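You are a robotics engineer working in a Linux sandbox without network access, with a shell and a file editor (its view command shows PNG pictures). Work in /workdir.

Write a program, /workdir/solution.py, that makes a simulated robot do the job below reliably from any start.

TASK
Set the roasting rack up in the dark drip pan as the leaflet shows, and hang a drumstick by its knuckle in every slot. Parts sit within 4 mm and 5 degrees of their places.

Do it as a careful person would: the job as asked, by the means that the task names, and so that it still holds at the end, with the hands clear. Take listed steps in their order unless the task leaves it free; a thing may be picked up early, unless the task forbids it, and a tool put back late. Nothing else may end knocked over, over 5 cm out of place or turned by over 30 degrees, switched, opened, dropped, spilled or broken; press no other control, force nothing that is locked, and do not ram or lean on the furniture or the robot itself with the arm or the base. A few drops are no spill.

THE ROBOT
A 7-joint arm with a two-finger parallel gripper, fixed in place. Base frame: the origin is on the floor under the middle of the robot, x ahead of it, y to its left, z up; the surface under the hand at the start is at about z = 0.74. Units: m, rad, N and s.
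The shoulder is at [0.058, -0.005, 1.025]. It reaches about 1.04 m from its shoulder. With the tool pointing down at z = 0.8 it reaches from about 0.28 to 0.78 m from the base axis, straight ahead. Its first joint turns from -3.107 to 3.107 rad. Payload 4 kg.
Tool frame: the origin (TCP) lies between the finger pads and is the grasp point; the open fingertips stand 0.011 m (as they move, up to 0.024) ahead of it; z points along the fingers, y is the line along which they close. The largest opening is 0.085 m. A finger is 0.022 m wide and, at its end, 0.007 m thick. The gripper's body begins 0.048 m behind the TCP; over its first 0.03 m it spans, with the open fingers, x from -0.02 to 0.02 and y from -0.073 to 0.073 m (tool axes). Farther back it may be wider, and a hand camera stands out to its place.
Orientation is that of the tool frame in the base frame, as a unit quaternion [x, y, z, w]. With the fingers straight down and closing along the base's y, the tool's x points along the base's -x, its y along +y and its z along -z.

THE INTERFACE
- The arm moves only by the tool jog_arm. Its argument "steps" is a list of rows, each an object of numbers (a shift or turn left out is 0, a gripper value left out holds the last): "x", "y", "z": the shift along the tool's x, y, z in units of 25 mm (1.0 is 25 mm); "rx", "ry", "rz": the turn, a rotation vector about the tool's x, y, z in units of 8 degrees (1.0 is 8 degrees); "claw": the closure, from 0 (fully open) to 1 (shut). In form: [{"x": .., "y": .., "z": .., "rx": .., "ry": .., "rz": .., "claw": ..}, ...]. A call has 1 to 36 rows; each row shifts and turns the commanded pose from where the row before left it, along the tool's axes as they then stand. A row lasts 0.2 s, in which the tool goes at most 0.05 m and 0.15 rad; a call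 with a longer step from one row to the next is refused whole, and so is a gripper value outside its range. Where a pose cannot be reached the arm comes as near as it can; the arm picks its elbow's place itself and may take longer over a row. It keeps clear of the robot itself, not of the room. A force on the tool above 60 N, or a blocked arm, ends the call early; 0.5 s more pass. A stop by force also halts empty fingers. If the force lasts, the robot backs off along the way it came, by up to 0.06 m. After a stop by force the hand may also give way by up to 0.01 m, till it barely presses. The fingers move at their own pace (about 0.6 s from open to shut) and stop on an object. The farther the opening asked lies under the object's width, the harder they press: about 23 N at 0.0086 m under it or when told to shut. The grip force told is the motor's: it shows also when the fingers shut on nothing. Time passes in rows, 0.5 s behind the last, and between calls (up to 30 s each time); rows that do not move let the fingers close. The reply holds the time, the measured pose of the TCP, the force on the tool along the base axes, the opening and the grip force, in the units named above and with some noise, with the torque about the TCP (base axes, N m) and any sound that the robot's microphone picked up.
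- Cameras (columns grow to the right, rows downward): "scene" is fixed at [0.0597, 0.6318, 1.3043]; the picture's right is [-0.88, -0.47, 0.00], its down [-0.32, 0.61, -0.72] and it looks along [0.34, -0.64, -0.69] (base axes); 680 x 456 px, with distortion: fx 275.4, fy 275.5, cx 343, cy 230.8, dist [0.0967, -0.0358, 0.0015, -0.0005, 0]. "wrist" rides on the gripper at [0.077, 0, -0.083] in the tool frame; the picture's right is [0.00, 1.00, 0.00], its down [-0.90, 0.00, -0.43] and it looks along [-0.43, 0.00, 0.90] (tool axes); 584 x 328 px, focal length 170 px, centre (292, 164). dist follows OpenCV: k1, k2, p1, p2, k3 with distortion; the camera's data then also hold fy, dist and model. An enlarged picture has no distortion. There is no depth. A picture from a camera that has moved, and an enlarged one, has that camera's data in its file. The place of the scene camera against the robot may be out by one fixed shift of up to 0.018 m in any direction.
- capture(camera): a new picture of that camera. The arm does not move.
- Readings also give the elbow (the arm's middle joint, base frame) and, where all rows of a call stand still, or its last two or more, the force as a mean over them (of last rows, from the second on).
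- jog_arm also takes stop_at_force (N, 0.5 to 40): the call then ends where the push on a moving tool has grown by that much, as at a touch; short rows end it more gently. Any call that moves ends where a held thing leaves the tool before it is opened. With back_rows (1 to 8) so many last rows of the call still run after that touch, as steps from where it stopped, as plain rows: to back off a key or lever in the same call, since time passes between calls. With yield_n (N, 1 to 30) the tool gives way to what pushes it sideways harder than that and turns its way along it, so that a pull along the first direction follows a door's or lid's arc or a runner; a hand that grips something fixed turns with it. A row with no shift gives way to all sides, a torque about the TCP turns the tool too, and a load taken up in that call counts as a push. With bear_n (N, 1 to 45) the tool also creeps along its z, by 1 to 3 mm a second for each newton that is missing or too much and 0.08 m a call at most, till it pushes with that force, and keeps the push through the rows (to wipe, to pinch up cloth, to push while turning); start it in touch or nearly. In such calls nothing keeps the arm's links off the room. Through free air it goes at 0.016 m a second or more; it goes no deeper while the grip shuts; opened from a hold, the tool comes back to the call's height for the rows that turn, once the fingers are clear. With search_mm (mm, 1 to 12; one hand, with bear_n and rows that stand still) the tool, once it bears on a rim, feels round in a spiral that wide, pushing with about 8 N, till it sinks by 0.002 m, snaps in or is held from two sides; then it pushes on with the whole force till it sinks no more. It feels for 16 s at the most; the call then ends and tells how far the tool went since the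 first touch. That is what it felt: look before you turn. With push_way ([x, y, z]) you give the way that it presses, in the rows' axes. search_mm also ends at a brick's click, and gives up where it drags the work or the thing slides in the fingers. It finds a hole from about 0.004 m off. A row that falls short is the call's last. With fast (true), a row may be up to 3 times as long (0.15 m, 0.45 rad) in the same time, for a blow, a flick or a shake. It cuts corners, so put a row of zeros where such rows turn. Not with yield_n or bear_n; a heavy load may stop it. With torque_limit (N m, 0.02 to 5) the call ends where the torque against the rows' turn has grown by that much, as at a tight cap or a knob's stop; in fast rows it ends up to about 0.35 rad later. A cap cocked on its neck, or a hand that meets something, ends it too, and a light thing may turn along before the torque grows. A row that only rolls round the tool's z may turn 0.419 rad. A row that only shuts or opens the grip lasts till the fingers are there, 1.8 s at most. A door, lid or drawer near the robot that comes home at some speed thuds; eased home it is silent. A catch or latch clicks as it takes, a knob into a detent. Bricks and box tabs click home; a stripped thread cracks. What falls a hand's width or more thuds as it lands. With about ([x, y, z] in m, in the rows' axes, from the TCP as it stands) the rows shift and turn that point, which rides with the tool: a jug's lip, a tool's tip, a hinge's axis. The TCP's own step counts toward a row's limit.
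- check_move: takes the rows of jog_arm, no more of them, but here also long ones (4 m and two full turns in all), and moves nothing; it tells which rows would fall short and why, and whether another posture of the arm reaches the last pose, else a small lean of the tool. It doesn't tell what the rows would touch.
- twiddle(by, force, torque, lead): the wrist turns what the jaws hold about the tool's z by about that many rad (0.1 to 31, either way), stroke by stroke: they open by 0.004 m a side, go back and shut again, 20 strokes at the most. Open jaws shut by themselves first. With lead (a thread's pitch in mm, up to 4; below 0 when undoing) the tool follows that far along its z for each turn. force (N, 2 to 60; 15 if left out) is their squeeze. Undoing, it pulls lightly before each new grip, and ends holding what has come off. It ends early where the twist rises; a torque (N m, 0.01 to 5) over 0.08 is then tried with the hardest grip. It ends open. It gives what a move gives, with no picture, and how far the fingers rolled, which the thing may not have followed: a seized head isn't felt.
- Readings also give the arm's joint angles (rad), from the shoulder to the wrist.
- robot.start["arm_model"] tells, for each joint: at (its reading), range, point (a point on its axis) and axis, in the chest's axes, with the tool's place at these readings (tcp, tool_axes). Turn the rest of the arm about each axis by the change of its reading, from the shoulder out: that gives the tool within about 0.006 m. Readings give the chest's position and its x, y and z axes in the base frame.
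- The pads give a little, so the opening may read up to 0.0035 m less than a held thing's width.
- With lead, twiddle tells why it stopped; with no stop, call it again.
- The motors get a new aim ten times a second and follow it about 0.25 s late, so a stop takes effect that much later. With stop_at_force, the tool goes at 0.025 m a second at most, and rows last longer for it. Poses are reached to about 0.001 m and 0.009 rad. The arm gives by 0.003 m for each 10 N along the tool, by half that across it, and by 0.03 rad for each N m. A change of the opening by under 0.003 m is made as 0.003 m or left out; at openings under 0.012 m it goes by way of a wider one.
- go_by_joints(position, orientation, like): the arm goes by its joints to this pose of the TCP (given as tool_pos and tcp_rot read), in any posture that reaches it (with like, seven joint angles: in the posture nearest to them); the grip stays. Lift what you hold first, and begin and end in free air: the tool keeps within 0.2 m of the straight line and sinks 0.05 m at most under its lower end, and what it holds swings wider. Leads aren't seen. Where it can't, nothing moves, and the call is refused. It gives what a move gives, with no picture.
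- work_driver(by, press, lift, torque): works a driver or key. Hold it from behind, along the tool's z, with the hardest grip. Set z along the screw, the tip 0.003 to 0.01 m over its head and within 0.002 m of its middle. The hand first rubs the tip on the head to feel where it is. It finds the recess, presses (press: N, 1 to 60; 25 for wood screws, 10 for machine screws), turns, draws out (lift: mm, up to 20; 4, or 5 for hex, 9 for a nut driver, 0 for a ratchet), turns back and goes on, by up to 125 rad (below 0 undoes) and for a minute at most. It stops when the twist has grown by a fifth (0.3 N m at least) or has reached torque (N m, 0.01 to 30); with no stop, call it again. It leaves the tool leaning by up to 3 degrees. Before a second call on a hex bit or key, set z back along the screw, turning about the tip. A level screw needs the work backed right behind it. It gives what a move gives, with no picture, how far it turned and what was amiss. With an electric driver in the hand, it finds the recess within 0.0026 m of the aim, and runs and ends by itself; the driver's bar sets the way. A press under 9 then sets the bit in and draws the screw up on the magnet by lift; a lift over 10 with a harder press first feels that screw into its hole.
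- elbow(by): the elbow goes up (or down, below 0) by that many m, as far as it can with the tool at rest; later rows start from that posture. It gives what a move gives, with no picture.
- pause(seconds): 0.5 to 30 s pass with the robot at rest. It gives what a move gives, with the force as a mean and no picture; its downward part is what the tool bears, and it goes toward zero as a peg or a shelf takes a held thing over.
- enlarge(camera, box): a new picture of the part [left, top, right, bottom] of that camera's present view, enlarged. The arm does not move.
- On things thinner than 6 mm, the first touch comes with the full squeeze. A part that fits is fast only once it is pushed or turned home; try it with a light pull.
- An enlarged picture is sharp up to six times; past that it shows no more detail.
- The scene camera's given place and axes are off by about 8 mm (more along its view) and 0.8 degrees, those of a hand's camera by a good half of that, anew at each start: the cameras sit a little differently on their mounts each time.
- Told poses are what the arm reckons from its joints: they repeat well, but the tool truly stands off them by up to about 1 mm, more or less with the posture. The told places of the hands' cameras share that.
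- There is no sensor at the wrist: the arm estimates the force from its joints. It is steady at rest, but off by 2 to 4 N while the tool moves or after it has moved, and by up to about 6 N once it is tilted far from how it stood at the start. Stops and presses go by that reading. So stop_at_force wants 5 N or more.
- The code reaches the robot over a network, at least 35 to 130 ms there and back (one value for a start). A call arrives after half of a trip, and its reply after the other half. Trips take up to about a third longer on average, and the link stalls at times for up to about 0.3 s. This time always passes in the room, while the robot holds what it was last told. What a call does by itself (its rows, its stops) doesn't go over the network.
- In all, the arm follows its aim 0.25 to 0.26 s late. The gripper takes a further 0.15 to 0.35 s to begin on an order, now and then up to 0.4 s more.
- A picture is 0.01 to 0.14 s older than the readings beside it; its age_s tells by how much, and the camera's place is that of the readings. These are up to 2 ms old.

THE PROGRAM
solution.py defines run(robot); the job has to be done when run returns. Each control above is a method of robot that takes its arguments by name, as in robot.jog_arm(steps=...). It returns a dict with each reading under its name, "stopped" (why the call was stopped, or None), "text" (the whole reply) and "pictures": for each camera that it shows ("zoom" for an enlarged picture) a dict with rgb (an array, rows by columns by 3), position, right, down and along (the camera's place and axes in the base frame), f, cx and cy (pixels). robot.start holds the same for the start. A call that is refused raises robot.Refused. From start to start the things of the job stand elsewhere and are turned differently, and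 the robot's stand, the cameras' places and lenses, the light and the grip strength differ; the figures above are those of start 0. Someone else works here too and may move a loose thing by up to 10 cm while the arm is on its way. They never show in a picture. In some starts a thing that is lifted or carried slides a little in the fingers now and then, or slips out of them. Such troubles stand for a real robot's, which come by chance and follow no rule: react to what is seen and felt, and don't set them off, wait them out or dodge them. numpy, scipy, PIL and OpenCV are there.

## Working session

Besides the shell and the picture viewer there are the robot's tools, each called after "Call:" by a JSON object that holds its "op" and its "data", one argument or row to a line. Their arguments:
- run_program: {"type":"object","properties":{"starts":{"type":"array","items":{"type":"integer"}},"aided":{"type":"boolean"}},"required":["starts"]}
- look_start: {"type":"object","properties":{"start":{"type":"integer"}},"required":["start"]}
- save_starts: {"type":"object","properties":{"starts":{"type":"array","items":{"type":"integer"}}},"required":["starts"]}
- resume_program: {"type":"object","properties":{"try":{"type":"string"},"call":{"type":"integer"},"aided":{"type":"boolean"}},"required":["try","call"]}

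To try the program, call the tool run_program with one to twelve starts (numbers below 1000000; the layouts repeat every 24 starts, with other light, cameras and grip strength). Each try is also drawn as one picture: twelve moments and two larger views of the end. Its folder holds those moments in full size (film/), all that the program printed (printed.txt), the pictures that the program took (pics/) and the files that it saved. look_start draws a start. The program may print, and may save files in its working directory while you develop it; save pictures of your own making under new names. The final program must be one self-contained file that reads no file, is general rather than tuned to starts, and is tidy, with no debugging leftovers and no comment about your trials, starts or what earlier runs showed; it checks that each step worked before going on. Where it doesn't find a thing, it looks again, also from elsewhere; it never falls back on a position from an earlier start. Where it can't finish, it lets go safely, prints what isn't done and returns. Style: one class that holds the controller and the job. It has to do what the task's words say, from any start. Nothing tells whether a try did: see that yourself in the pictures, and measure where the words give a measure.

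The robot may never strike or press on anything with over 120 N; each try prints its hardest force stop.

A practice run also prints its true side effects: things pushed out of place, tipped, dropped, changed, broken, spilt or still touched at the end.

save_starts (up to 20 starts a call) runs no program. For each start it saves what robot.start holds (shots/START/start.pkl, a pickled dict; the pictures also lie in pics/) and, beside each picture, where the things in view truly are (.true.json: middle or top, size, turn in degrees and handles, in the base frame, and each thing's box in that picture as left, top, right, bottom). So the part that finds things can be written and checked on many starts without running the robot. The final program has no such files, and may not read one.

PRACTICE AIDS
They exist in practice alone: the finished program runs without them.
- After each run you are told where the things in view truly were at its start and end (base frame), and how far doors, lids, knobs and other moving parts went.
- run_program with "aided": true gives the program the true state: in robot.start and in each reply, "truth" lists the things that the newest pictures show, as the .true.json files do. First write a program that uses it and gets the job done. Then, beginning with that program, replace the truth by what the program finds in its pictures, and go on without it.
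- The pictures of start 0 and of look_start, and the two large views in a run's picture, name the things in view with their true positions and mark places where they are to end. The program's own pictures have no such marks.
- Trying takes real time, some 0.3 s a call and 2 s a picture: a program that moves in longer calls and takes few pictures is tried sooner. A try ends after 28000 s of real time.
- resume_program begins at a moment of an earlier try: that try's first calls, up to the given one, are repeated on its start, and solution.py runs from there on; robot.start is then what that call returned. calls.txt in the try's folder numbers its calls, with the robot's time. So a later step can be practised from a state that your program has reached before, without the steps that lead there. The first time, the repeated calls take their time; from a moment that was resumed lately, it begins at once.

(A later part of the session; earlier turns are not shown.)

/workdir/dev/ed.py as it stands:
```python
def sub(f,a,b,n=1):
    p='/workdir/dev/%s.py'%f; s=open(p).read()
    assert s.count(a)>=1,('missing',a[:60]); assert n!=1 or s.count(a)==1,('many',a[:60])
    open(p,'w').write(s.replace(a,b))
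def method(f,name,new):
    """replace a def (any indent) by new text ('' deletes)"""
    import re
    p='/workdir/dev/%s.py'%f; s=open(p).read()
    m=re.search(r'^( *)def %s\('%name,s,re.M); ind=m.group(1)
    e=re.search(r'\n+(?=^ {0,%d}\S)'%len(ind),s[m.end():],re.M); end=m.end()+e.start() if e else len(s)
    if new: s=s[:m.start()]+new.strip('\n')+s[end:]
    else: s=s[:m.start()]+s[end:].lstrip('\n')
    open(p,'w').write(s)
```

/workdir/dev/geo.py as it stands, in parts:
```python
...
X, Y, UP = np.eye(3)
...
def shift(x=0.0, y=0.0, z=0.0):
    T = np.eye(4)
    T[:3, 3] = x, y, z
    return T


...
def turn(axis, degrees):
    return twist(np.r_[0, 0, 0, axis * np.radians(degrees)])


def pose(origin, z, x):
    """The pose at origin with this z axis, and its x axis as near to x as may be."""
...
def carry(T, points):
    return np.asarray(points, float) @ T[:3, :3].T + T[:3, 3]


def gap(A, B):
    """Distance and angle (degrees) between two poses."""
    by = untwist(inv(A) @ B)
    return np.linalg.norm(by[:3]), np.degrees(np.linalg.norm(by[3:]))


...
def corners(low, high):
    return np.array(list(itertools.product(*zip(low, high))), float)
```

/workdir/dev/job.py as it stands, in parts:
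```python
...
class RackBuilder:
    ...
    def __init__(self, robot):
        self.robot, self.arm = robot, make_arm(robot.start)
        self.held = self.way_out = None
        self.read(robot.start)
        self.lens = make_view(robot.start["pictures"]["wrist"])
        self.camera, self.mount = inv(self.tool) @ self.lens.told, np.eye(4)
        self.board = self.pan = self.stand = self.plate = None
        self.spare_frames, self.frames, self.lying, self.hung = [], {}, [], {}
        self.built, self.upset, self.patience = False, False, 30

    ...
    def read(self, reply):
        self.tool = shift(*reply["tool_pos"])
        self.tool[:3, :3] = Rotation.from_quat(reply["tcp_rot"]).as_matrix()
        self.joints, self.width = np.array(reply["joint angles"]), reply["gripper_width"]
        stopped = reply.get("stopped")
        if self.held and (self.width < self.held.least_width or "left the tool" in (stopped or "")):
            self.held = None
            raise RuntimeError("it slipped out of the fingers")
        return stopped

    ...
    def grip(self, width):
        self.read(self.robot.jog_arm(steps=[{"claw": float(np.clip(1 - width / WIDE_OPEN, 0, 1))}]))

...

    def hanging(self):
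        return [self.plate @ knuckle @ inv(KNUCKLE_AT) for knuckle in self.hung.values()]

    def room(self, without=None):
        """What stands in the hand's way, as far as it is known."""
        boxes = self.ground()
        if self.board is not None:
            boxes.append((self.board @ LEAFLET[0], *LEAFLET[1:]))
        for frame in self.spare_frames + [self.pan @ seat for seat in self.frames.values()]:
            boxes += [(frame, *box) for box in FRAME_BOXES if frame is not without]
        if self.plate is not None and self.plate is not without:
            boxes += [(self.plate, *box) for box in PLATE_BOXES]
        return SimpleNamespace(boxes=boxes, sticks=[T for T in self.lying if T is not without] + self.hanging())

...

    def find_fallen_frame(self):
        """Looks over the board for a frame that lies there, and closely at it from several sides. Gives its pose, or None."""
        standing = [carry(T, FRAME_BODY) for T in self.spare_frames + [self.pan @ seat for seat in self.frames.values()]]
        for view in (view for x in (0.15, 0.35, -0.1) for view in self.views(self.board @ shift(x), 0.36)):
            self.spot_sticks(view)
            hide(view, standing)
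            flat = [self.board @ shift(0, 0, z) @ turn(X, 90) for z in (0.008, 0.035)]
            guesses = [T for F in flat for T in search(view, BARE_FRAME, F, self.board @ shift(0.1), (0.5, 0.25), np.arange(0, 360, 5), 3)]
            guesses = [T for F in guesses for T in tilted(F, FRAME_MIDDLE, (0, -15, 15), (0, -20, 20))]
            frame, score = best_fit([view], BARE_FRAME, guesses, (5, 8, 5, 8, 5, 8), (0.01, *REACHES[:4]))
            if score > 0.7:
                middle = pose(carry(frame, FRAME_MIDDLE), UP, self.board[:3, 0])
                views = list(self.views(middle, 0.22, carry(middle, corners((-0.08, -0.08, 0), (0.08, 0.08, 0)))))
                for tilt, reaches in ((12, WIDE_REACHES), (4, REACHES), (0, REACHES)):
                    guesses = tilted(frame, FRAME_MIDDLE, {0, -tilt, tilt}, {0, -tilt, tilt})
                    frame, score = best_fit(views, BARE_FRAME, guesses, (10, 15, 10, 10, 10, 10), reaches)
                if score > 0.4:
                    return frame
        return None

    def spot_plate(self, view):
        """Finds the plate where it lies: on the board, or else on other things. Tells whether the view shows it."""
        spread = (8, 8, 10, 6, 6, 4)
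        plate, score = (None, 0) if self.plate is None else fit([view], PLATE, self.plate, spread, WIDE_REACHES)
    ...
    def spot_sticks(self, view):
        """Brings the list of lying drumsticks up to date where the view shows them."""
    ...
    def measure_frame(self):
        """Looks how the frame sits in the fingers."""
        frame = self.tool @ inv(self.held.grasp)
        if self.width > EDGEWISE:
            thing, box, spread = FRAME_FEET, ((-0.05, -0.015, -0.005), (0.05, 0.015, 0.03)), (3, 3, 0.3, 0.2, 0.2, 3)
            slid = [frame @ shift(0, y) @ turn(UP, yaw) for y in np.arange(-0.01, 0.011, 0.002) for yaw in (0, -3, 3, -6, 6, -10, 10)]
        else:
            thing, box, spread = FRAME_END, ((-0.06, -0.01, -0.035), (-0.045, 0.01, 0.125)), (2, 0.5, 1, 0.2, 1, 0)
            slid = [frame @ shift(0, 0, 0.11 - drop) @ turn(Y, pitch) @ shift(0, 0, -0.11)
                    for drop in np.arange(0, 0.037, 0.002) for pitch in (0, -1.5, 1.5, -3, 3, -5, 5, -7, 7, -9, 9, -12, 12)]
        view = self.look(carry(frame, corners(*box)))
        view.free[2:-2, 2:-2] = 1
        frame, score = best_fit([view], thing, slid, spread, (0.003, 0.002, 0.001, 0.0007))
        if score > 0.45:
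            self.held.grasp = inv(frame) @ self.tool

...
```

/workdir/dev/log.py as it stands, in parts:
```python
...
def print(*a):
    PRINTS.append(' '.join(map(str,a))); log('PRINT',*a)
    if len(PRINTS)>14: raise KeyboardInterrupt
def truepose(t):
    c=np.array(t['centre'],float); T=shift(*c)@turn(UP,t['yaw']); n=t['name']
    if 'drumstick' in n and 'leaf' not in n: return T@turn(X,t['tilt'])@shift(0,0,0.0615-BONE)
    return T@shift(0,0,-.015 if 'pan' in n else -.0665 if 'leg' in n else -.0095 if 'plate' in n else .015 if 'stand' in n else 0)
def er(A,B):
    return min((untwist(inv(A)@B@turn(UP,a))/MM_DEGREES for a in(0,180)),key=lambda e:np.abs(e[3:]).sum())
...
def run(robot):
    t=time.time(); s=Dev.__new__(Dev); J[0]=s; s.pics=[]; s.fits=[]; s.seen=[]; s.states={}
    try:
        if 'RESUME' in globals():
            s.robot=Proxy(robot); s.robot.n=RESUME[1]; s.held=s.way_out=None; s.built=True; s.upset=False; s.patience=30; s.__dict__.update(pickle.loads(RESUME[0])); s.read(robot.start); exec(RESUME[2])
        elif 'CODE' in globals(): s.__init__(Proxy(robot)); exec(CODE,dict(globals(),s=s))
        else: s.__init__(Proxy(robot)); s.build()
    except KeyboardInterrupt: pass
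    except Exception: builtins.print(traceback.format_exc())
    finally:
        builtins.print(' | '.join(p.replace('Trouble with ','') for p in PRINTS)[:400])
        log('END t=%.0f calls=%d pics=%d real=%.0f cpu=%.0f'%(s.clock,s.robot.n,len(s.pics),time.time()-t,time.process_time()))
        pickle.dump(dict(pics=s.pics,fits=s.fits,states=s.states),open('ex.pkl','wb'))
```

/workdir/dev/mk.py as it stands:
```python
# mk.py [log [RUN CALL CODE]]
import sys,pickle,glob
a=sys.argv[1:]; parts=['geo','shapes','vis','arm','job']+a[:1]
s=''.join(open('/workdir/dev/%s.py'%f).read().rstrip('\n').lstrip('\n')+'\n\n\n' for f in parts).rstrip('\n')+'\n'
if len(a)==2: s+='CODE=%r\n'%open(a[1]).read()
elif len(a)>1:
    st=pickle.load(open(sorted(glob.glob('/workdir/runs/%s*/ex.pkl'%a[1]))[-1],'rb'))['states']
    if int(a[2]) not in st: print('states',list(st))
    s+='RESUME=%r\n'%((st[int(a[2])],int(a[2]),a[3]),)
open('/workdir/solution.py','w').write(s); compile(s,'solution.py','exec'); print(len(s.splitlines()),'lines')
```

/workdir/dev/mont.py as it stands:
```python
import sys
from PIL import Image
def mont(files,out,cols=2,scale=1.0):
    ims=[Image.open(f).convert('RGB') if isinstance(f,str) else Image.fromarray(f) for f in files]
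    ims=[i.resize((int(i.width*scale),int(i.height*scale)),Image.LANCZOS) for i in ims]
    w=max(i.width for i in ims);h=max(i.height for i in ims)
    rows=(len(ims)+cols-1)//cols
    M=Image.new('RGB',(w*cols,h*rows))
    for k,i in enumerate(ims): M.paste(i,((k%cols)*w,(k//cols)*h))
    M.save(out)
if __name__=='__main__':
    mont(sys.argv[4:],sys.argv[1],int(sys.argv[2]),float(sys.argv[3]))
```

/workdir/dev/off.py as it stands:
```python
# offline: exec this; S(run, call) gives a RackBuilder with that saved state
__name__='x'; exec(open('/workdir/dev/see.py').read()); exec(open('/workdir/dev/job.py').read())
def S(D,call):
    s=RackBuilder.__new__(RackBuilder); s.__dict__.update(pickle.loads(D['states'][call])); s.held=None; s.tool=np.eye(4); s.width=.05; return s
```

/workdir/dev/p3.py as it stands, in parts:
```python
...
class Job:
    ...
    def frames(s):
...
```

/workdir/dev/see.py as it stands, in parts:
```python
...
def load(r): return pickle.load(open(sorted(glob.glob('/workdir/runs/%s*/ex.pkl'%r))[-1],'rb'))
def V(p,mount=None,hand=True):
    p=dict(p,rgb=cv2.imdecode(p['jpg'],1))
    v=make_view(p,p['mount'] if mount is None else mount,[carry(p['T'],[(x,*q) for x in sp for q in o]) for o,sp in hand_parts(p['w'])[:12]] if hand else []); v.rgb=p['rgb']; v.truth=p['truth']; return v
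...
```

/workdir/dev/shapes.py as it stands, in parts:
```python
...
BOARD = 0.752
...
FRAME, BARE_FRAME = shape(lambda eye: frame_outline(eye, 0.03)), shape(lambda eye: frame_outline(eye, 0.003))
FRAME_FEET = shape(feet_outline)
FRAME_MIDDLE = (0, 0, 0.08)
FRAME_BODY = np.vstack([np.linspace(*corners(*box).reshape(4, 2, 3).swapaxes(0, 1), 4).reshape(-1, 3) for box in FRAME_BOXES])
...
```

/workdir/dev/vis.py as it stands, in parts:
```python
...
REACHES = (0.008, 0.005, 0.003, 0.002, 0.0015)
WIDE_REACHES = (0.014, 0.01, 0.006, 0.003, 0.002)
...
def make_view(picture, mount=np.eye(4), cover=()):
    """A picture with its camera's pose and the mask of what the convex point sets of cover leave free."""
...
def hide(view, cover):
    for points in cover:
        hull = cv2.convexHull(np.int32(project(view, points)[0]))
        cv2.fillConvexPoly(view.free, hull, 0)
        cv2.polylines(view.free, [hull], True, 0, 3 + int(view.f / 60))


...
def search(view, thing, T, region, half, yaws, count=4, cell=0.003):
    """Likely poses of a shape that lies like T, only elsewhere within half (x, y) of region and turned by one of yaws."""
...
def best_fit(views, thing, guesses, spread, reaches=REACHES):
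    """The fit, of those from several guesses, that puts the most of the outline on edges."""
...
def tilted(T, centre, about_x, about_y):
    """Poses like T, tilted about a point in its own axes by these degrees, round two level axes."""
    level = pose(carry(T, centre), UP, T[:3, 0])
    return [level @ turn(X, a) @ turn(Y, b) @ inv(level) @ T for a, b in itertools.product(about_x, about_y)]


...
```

View /workdir/m1.png

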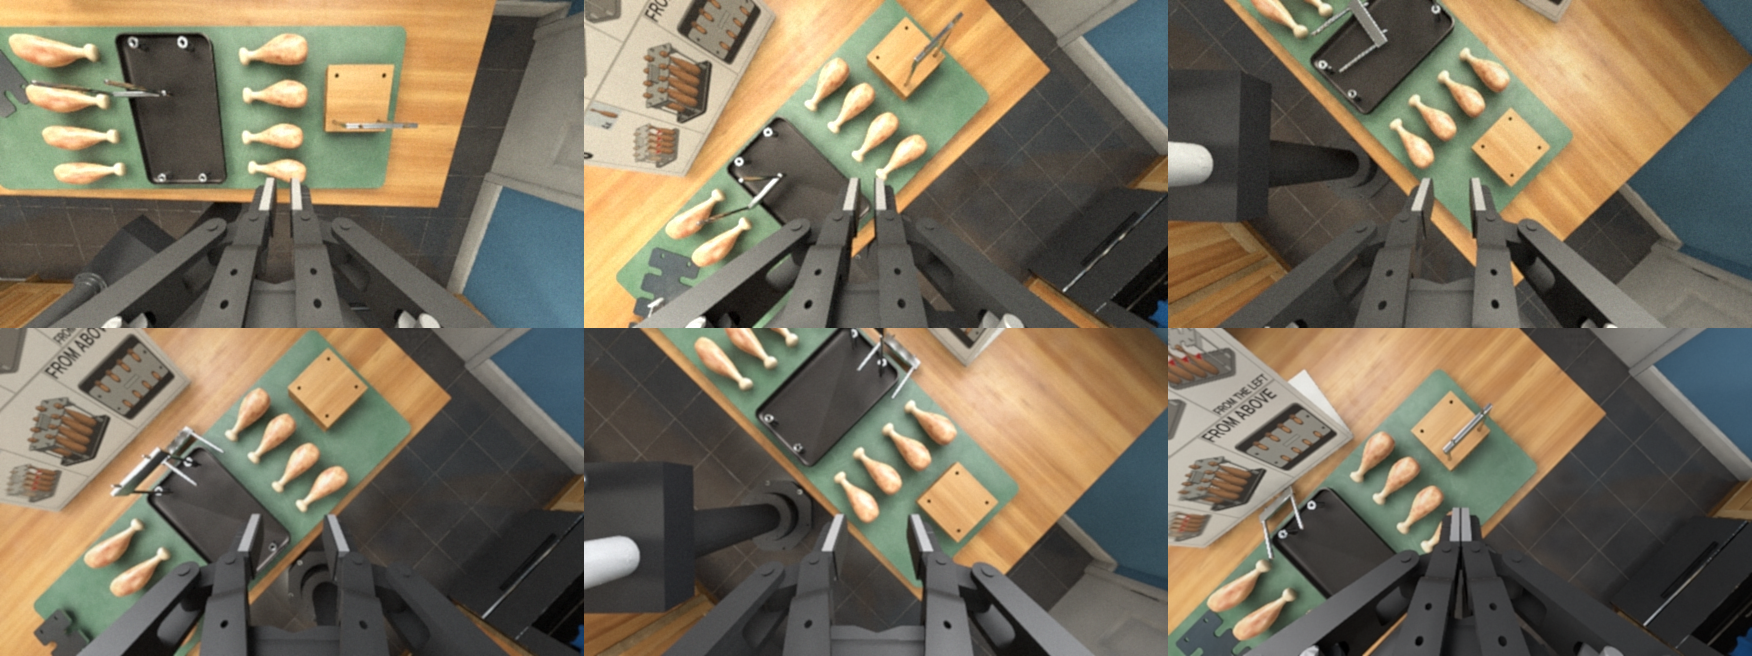

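```bash
cd /workdir; grep "FRAME_END" runs/02[2-6]*/log.txt | sed 's/runs\///;s/\/log.txt: *fit//;s/FRAME_END measure_frame//' | cut -c1-70 | paste - - | column -t -s $'\t' | head -40
```

```text
bash: column: command not found
```

```bash
cd /workdir; grep "FRAME_END" runs/02[2-6]*/log.txt | sed 's/runs\///;s/\/log.txt: *fit//;s/FRAME_END [a-z_]*//;s/_start/s/' | tr -d '[]' | awk '{printf "%s:%s %s x%s z%s p%s | ",$1,$2,$3,$4,$6,$8} NR%4==0{print ""}'; python dev/see.py 026_start30 4 .75 35 11 025_start25:29 31 026_start26:11 026_start28:11 026_start29:11 026_start31:11
```

```text
022s0:10 0.87 x0.6 z-1.1 p1. | 022s0:14 0.75 x-12. z29.8 p5. | 022s0:15 0.65 x-7.6 z20.4 p3.6 | 022s0:18 0.96 x0.9 z-2.8 p2.4 | 
022s3:10 0.94 x0.2 z-0.6 p1.3 | 022s3:14 0.87 x-0.4 z-1.1 p1.4 | 022s4:12 0.90 x0.1 z-0.4 p1. | 022s4:16 0.97 x0.4 z-2.4 p2. | 
022s5:10 0.97 x-0. z-1. p1.2 | 022s5:14 0.94 x1. z-3.3 p2.1 | 022s6:10 0.87 x0.5 z-0.5 p0.8 | 022s6:14 0.87 x0.1 z-1.5 p1.4 | 
022s8:10 1.00 x0.2 z-1.6 p1.9 | 024s30:10 0.87 x0.4 z-0.7 p1.3 | 024s30:14 0.81 x0.7 z-3.4 p2. | 024s32:10 0.97 x0.3 z-2.6 p1.9 | 
024s32:14 0.86 x-0.1 z-0.9 p1.1 | 025s25:29 0.80 x8.1 z2.5 p-3.5 | 025s25:31 0.86 x-2.8 z-1.8 p4.7 | 025s34:11 0.90 x0.4 z-0.4 p0.9 | 
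026s26:11 0.87 x0.4 z-1. p0.8 | 026s26:16 0.84 x0.6 z-1. p0.7 | 026s27:16 0.83 x0.2 z-1.5 p2.2 | 026s28:13 0.90 x1.2 z-0.7 p0.8 | 
026s28:18 1.00 x0.8 z-2.2 p2.3 | 026s29:11 0.84 x1. z-0.6 p0.7 | 026s29:16 0.90 x0.4 z-1.1 p0.9 | 026s30:11 0.93 x0.1 z-1.2 p1.1 | 
026s30:35 0.75 x3.9 z-3.1 p-0.2 | 026s31:11 0.88 x0.3 z-2.5 p1.5 | 026s31:16 0.94 x0.8 z-0.9 p1.2 | 
```

View /workdir/m1.png

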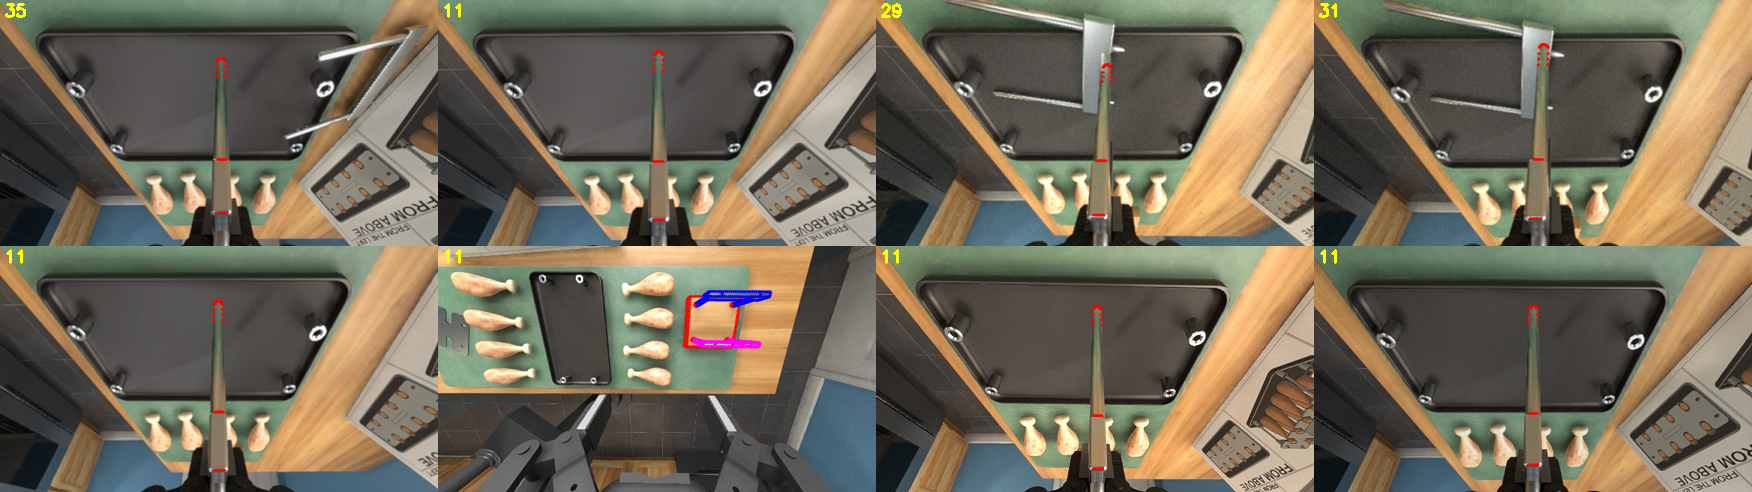

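```bash
cd /workdir; cat > /tmp/e.py <<'E'
import sys; sys.path.insert(0,'/workdir/dev')
from ed import *
method('job','find_fallen_frame','''
    def find_fallen_frame(self):
        """Looks for a frame that has fallen, first where it left the hand, then closely at it. Gives its pose, or None."""
        standing = [carry(T, FRAME_BODY) for T in self.spare_frames + self.seated()]
        lying = [self.board @ shift(0, 0, z) @ turn(X, pitch) @ shift(0, 0, -0.08)
                 for z, pitch in ((0.008, 90), (0.02, 110), (0.02, 70), (0.04, 90))]
        places = [pose(np.r_[self.let_slip[:2, 3], BOARD], UP, self.board[:3, 0]), self.board @ shift(0.3), self.board @ shift(-0.1)]
        for view in (view for place in places for view in self.views(place, 0.33, yaw=40)):
            hide(view, standing)
            guesses = [T for F in lying for T in search(view, BARE_FRAME, F, self.board, (0.6, 0.3), np.arange(0, 360, 5))]
            guesses = [T for F in guesses for T in tilted(F, FRAME_MIDDLE, (0, -12, 12), (0, -20, 20))]
            frame, score = best_fit([view], BARE_FRAME, guesses, (5, 8, 5, 8, 5, 8), (0.01, *REACHES[:4]))
            self.spot_sticks(view)
            if score > 0.68:
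                middle = pose(carry(frame, FRAME_MIDDLE), UP, self.board[:3, 0])
                views = list(self.views(middle, 0.22, carry(middle, corners((-0.08, -0.08, 0), (0.08, 0.08, 0)))))
                for tilt, reaches in ((12, WIDE_REACHES), (4, REACHES), (0, REACHES)):
                    guesses = tilted(frame, FRAME_MIDDLE, {0, -tilt, tilt}, {0, -tilt, tilt})
                    frame, score = best_fit(views, BARE_FRAME, guesses, (10, 15, 10, 10, 10, 10), reaches)
                if score > 0.4:
                    return frame
        return None
''')
sub('job','''    def hanging(self):''','''    def seated(self):
        return [self.pan @ seat for seat in self.frames.values()]

    def hanging(self):''')
sub('job','for frame in self.spare_frames + [self.pan @ seat for seat in self.frames.values()]:','for frame in self.spare_frames + self.seated():')
sub('job','''            self.held = None
            raise RuntimeError("it slipped''','''            self.held, self.let_slip = None, self.tool
            raise RuntimeError("it slipped''')
sub('job','''        self.lens = make_view(''','''        self.let_slip = self.tool
        self.lens = make_view(''')
sub('job','''        self.held = None
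        self.grip(opening)''','''        self.held, self.let_slip = None, self.tool
        self.grip(opening)''')
s=open('/workdir/dev/job.py').read().replace('let_slip','parted_at'); open('/workdir/dev/job.py','w').write(s)
sub('log',"s.held=s.way_out=None;","s.held=s.way_out=None; s.parted_at=np.eye(4);")
E
python /tmp/e.py; ls runs/026_start28 runs/026_start28/pics | head -20; ls shots | tr '\n' ' '; grep -c MOVED runs/02*/log.txt | grep -v ":0"; grep -h MOVED runs/021_start[0-3]/log.txt runs/022*/log.txt | head -20
```

```text
runs/026_start28:
calls.txt
ex.pkl
film
film.png
log.txt
pics
printed.txt
solution.py

runs/026_start28/pics:
000_scene.json
000_scene.png
000_wrist.json
000_wrist.png
001_scene.json
001_scene.png
004_wrist.json
004_wrist.png
005_zoom.json
0 1 10 11 2 3 4 5 6 7 8 9 runs/021_start0/log.txt:1
runs/021_start3/log.txt:1
runs/021_start4/log.txt:2
runs/021_start5/log.txt:1
runs/022_start3/log.txt:1
runs/022_start4/log.txt:1
runs/022_start8/log.txt:1
runs/024_start24/log.txt:1
runs/024_start26/log.txt:1
runs/024_start28/log.txt:1
runs/024_start30/log.txt:1
runs/024_start33/log.txt:2
runs/025_start24/log.txt:2
runs/025_start25/log.txt:2
runs/025_start34/log.txt:2
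runs/026_start30/log.txt:1
    MOVED chicken drumstick [0.325, 0.302, 0.77] 48.0 96
    MOVED chicken drumstick [0.36, 0.425, 0.771] 36.0 97
    MOVED chicken drumstick [0.423, 0.496, 0.77] 43.0 96
    MOVED chicken drumstick [0.804, 0.21, 0.758] 51.0 96
    MOVED steel leg frame [0.483, 0.179, 0.003] 96.0 90
```

```bash
cd /workdir; cat > dev/mv.py <<'E'
import glob,json,pickle,sys,numpy as np
for d in sorted(sum([glob.glob('/workdir/runs/%s*/ex.pkl'%r) for r in sys.argv[1:]],[])):
    n=int(d.split('start')[1].split('/')[0]); D=pickle.load(open(d,'rb'))
    T=[]
    for f in glob.glob('/workdir/shots/%d/**/*.true.json'%(n%24),recursive=True):
        j=json.load(open(f)); T+=j if isinstance(j,list) else j.get('things',j.get('truth'))
    out={}
    for k,p in enumerate(D['pics']):
        for t in p['truth'] or []:
            same=[o for o in T if o['name']==t['name']]
            if same and t['centre'][2]<.785 and 'leaflet' not in t['name']:
                e=min(np.linalg.norm(np.subtract(o['centre'],t['centre'])) for o in same)
                if e>.008 and p['w']>.05: out.setdefault(t['name'],(k,round(e*1000)))
    print(d.split('/')[-2],out)
E
python dev/mv.py 021 022 026
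```

```text
021_start0 {'chicken drumstick': (36, 33)}
021_start1 {}
021_start2 {}
021_start3 {'chicken drumstick': (27, 9)}
021_start4 {'chicken drumstick': (36, 8)}
021_start5 {'chicken drumstick': (54, 168)}
022_start0 {'chicken drumstick': (266, 9)}
022_start3 {'chicken drumstick': (84, 20)}
022_start4 {'chicken drumstick': (493, 88)}
022_start5 {}
022_start6 {'chicken drumstick': (26, 9)}
022_start8 {}
026_start26 {'chicken drumstick': (29, 10)}
026_start27 {}
026_start28 {}
026_start29 {}
026_start30 {}
026_start31 {}
```

```bash
cd /workdir; python dev/mk.py log 026_start30 33 "s.built=False; s.parted_at=s.pan@shift(0,.1,.17); print(all(s.attempt(*a) for a in [('far', s.set_frame, 1), ('near', s.set_frame, -1)])); s.let_go()"
```

```text
1505 lines
```

Call:
{"op": "resume_program", "data": {
  "try": "026_start30",
  "call": 33,
  "aided": true
}}

```text
start 30: the program ran to its end; ended at 74 s after 0 calls; force stops 0; side effects: none; picture: runs/027_start30/film.png
truly, at the start (base frame, m): dark drip pan middle [0.423, 0.335, 0.767], turned -46.0 degrees; steel leg frame middle [0.659, 0.076, 0.824], turned -46.0 degrees; steel leg frame middle [0.717, 0.132, 0.824], turned -46.0 degrees; slotted steel plate middle [0.178, 0.584, 0.764], turned -46.0 degrees; chicken drumstick middle [0.208, 0.396, 0.77], turned 47.0 degrees; chicken drumstick middle [0.264, 0.443, 0.77], turned 45.0 degrees; chicken drumstick middle [0.314, 0.493, 0.77], turned 40.0 degrees; chicken drumstick middle [0.373, 0.547, 0.77], turned 44.0 degrees; chicken drumstick middle [0.482, 0.118, 0.77], turned -140.0 degrees; chicken drumstick middle [0.526, 0.172, 0.77], turned -134.0 degrees; chicken drumstick middle [0.588, 0.222, 0.77], turned -136.0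 degrees; chicken drumstick middle [0.637, 0.273, 0.77], turned -132.0 degrees; frame stand middle [0.689, 0.106, 0.767], turned -46.0 degrees; green cutting board middle [0.423, 0.335, 0.746], turned -46.0 degrees
truly, at the end (base frame, m): dark drip pan middle [0.423, 0.335, 0.767], turned -46.0 degrees; steel leg frame middle [0.51, 0.467, 0.768], turned -47.0 degrees; slotted steel plate middle [0.178, 0.584, 0.764], turned -46.0 degrees; chicken drumstick middle [0.208, 0.396, 0.77], turned 47.0 degrees; chicken drumstick middle [0.264, 0.443, 0.77], turned 45.0 degrees; chicken drumstick middle [0.314, 0.493, 0.77], turned 40.0 degrees; chicken drumstick middle [0.373, 0.547, 0.77], turned 44.0 degrees; chicken drumstick middle [0.482, 0.118, 0.77], turned -140.0 degrees; chicken drumstick middle [0.526, 0.172, 0.77], turned -134.0 degrees; chicken drumstick middle [0.588, 0.222, 0.77], turned -136.0 degrees; chicken drumstick middle [0.637, 0.273, 0.77], turned -132.0 degrees; green cutting board middle [0.423, 0.335, 0.746], turned -46.0 degrees; drumstick rack leaflet middle [0.644, 0.552, 0.873], turned -54.0 degrees; frame stand middle [0.689, 0.106, 0.767], turned -46.0 degrees
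Traceback (most recent call last):
  File "solution.py", line 1496, in run
    s.robot=Proxy(robot); s.robot.n=RESUME[1]; s.held=s.way_out=None; s.parted_at=np.eye(4); s.built=True; s.upset=False; s.patience=30; s.__dict__.update(pickle.loads(RESUME[0])); s.read(robot.start); exec(RESUME[2])
                                                                                                                                                                                                          ~~~~^^^^^^^^^^^
  File "<string>", line 1, in <module>
  File "<string>", line 1, in <genexpr>
NameError: name 's' is not defined
```

```bash
cd /workdir; sed -i 's/exec(RESUME\[2\])/exec(RESUME[2],dict(globals(),s=s))/' dev/log.py; python dev/mk.py log 026_start30 33 "s.built=False; s.parted_at=s.pan@shift(0,.1,.17); print(all(s.attempt(*a) for a in [('far', s.set_frame, 1), ('near', s.set_frame, -1)])); s.let_go()"
```

```text
1505 lines
```

Call:
{"op": "resume_program", "data": {
  "try": "026_start30",
  "call": 33,
  "aided": true
}}

```text
start 30: the program ran to its end; ended at 327 s after 112 calls; force stops 0; side effects: none; picture: runs/028_start30/film.png
truly, at the start (base frame, m): dark drip pan middle [0.423, 0.335, 0.767], turned -46.0 degrees; steel leg frame middle [0.659, 0.076, 0.824], turned -46.0 degrees; steel leg frame middle [0.717, 0.132, 0.824], turned -46.0 degrees; slotted steel plate middle [0.178, 0.584, 0.764], turned -46.0 degrees; chicken drumstick middle [0.208, 0.396, 0.77], turned 47.0 degrees; chicken drumstick middle [0.264, 0.443, 0.77], turned 45.0 degrees; chicken drumstick middle [0.314, 0.493, 0.77], turned 40.0 degrees; chicken drumstick middle [0.373, 0.547, 0.77], turned 44.0 degrees; chicken drumstick middle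 [0.482, 0.118, 0.77], turned -140.0 degrees; chicken drumstick middle [0.526, 0.172, 0.77], turned -134.0 degrees; chicken drumstick middle [0.588, 0.222, 0.77], turned -136.0 degrees; chicken drumstick middle [0.637, 0.273, 0.77], turned -132.0 degrees; frame stand middle [0.689, 0.106, 0.767], turned -46.0 degrees; green cutting board middle [0.423, 0.335, 0.746], turned -46.0 degrees
truly, at the end (base frame, m): dark drip pan middle [0.425, 0.336, 0.767], turned -46.0 degrees; steel leg frame middle [0.339, 0.252, 0.823], turned -46.0 degrees; steel leg frame middle [0.514, 0.421, 0.823], turned -46.0 degrees; slotted steel plate middle [0.178, 0.584, 0.764], turned -46.0 degrees; chicken drumstick middle [0.208, 0.396, 0.77], turned 47.0 degrees; chicken drumstick middle [0.264, 0.443, 0.77], turned 45.0 degrees; chicken drumstick middle [0.314, 0.493, 0.77], turned 40.0 degrees; chicken drumstick middle [0.373, 0.547, 0.77], turned 44.0 degrees; chicken drumstick middle [0.482, 0.118, 0.77], turned -140.0 degrees; chicken drumstick middle [0.526, 0.172, 0.77], turned -134.0 degrees; chicken drumstick middle [0.588, 0.222, 0.77], turned -136.0 degrees; chicken drumstick middle [0.637, 0.273, 0.77], turned -132.0 degrees; green cutting board middle [0.423, 0.335, 0.746], turned -46.0 degrees; drumstick rack leaflet middle [0.645, 0.552, 0.873], turned -54.0 degrees; frame stand middle [0.689, 0.106, 0.767], turned -45.0 degrees
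far: it lay badly and has been laid down anew | True
```

```bash
cd /workdir; grep -v "fit_frame\|sticks \|spot_pan\|spot_stand" runs/028_start30/log.txt | cut -c1-120 | head -60
```

```text
set_frame [1.0] t=74 call=33
pick_frame [1.0] t=74 call=33
    fit 4 BARE_FRAME find_fallen_frame 0.82 [  -0.3  -58.3   95.1 -112.6   -2.4   -1.6] 
    fit 8 BARE_FRAME find_fallen_frame 0.47 [  -0.8  -55.7   99.9 -119.1   -1.3   -1. ] 
    fit 8 BARE_FRAME find_fallen_frame 0.49 [  -1.4  -58.2   92.5 -115.7   -1.8   -1.7] 
    fit 8 BARE_FRAME find_fallen_frame 0.43 [  -0.2  -58.1   92.5 -115.7   -0.9   -0.4] 
    hold 131 [-35.  97.  42.]
    fit 9 BARE_FRAME pick_frame 0.67 [  -0.6  -59.5   92.5 -114.8   -0.4    0.2] 
    took w 6.7 F 34.4
put_down [0.13] t=147 call=59
    STOP 163.5 stopped in row 13: the force on the tool changed by as much as was asked; the commanded pose now lies on 
PRINT Trouble with far: it lay badly and has been laid down anew
recover [] t=167 call=66
    MOVED steel leg frame [0.428, 0.341, 0.759] 134.0 90
set_frame [1.0] t=173 call=68
pick_frame [1.0] t=173 call=68
    fit 15 BARE_FRAME find_fallen_frame 0.98 [  0.9 -67.   74.9 -91.8  -2.4  -2.2] 
    fit 19 BARE_FRAME find_fallen_frame 0.58 [  1.5 -65.3  64.3 -89.4   2.    2.5] 
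    fit 19 BARE_FRAME find_fallen_frame 0.52 [  1.6 -65.3  63.4 -89.    2.3   2.9] 
    fit 19 BARE_FRAME find_fallen_frame 0.52 [  1.6 -65.3  63.9 -89.3   1.9   2.5] 
    hold 10 [-2. 73.  4.]
    fit 20 BARE_FRAME pick_frame 0.62 [  1.8 -65.3  64.8 -90.1   4.    4.4] 
    STOP 244.1 stopped in row 4: the force on the tool changed by as much as was asked; the commanded pose now lies on t
    took w 24.1 F 34.6
seat_frame [1.0] t=247 call=94
    fit 21 FRAME_FEET measure_frame 0.67 [ 0.8  3.4 -0.   0.3  0.   5.6] 
    fit 22 RIM hold_over_pan 1.00 [0.7 0.  0.  0.  0.  0.3] 
    STOP 267.1 stopped in row 4: the force on the tool changed by as much as was asked; the commanded pose now lies on t
    fit 23 FRAME_FEET measure_frame 0.74 [ 1.2 -5.   1.1 -0.2  0.1  3.9] 
    fit 24 RIM hold_over_pan 0.97 [ 0.  -0.   0.   0.   0.   0.3] 
    STOP 273.2 stopped in row 4: the force on the tool changed by as much as was asked; the commanded pose now lies on t
    fit 25 FRAME_FEET measure_frame 0.88 [-0.3 -2.6 -0.   0.  -0.2 -0.7] 
    fit 26 RIM hold_over_pan 1.00 [0.2 0.2 0.  0.  0.  0.4] 
    STOP 280.4 stopped in row 8: the force on the tool changed by as much as was asked; the commanded pose now lies on t
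set_frame [-1.0] t=290 call=124
pick_frame [-1.0] t=290 call=124
    hold 0 [348. -10.   5.]
    took w 6.7 F 34.7
seat_frame [-1.0] t=309 call=133
    fit 30 FRAME_END measure_frame 0.89 [-0.2 -0.6 -1.4 -0.   0.9 -0.7] 
    fit 31 RIM hold_over_pan 0.72 [-0.  -0.6  0.   0.   0.   0.2] 
    STOP 319.7 stopped in row 8: the force on the tool changed by as much as was asked; the commanded pose now lies on t
PRINT True
END t=326 calls=145 pics=33 real=171 cpu=24
```

```bash
cd /workdir; grep FEET runs/026*/log.txt | cut -c1-120; python dev/see.py 028_start30 3 1 21 23 25 026_start27:11 028_start30:6 20
```

```text
runs/026_start27/log.txt:    fit 11 FRAME_FEET measure_frame 0.90 [ 1.1  1.2 -0.6  0.1 -0.   0.1] 
```

View /workdir/m1.png

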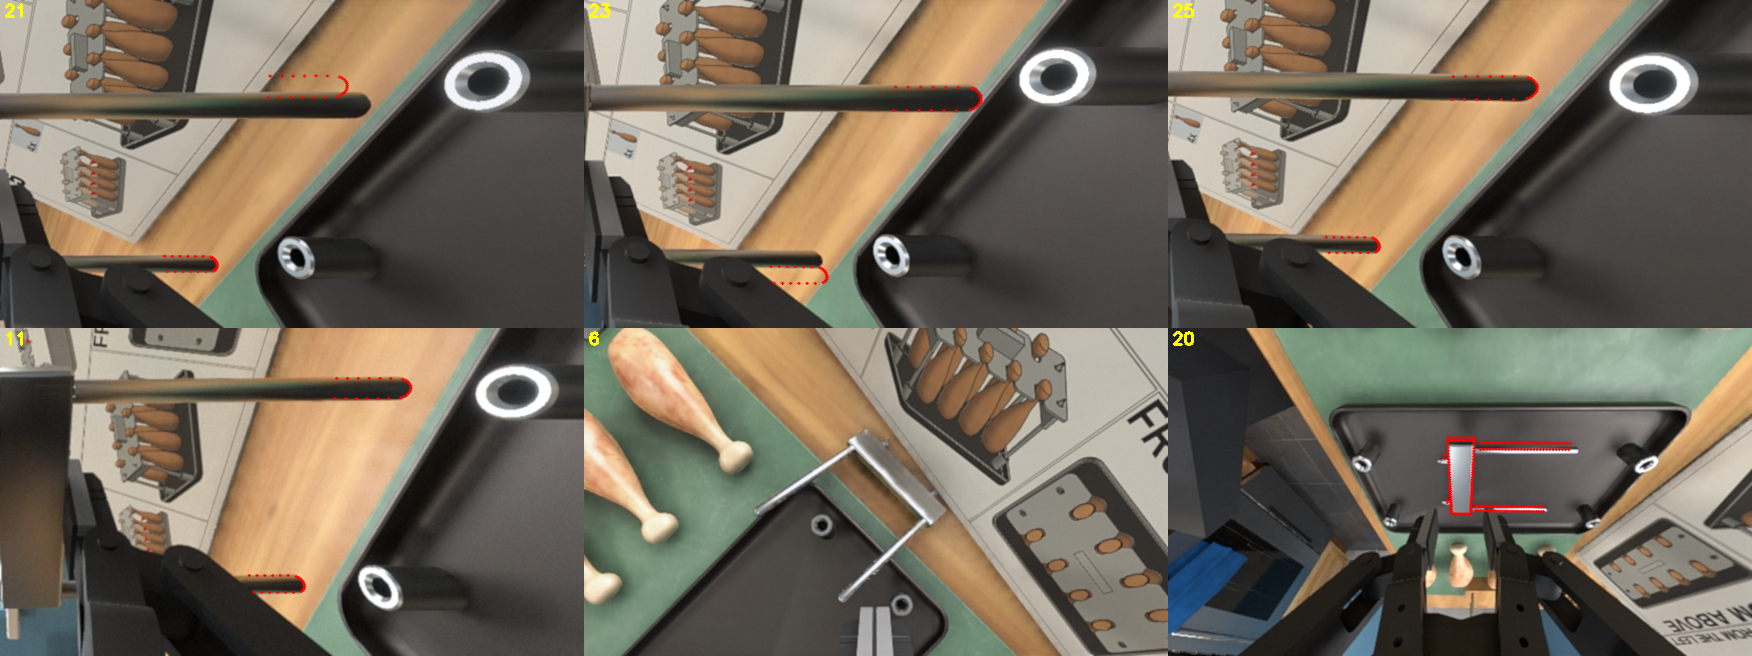

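```bash
cd /workdir; cat > dev/eg.py <<'E'
exec(open('/workdir/dev/off.py').read())
import time
rng=np.random.default_rng(0); R={}
for r in sys.argv[1:]:
  D=load(r)
  for k,n,T,sc in D['fits']:
    if n not in('BARE_FRAME','FRAME_FEET') or D['pics'][k]['who']!='measure_frame' or (r,k) in(('025_start27',19),('025_start27',21)): continue
    v=V(D['pics'][k],hand=False)
    t=truepose(min([t for t in v.truth if 'leg' in t['name']],key=lambda t:gap(truepose(t),T)[0]))
    for _ in range(2):
      G=t@shift(*rng.uniform(-1,1,2)*(.004,.008))@turn(UP,rng.uniform(-8,8))
      for name,grid in dict(old=([0],range(-10,11,2),(0,-3,3,-6,6,-10,10)),a=((0,-3,3,-6,6),range(-9,10,3),(0,-4,4,-8,8)),b=((0,-4,4),range(-9,10,3),(0,-3,3,-6,6,-10,10))).items():
        t0=time.time(); F,s=best_fit([v],FRAME_FEET,[G@shift(x/1000,y/1000)@turn(UP,a) for x,y,a in itertools.product(*grid)],(3,3,0.3,0.2,0.2,3),(0.003,0.002,0.001,0.0007))
        R.setdefault(name,[]).append((s,*np.abs(er(t,F)[[0,1,5]]),time.time()-t0))
for n,r in R.items(): print(n,len(r),np.percentile(r,(10,50,90,100),axis=0).T.round(1).tolist())
E
python dev/eg.py 025_start27 025_start25 025_start34 028_start30 026_start27
```

```text
old 30 [[0.7, 0.7, 0.9, 0.9], [0.2, 0.5, 1.2, 1.4], [0.3, 1.1, 2.5, 4.2], [0.0, 0.1, 0.9, 1.8], [0.4, 0.5, 0.5, 0.6]]
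a 30 [[0.7, 0.7, 0.9, 0.9], [0.2, 0.5, 1.2, 1.4], [0.3, 1.2, 2.5, 3.0], [0.0, 0.1, 0.8, 1.0], [0.9, 1.1, 1.2, 1.2]]
b 30 [[0.7, 0.7, 0.9, 0.9], [0.2, 0.5, 1.2, 1.4], [0.3, 1.2, 2.6, 3.0], [0.0, 0.1, 0.7, 1.0], [0.7, 0.9, 1.0, 1.0]]
```

```bash
cd /workdir; cat > /tmp/e.py <<'E'
import sys; sys.path.insert(0,'/workdir/dev')
from ed import *
sub('job','''slid = [frame @ shift(0, y) @ turn(UP, yaw) for y in np.arange(-0.01, 0.011, 0.002) for yaw in (0, -3, 3, -6, 6, -10, 10)]''','''slid = [frame @ shift(0.003 * x, 0.003 * y) @ turn(UP, 4 * yaw)
                    for x in range(-2, 3) for y in range(-3, 4) for yaw in range(-2, 3)]''')
E
python /tmp/e.py; python dev/mk.py log
```

```text
1505 lines
```

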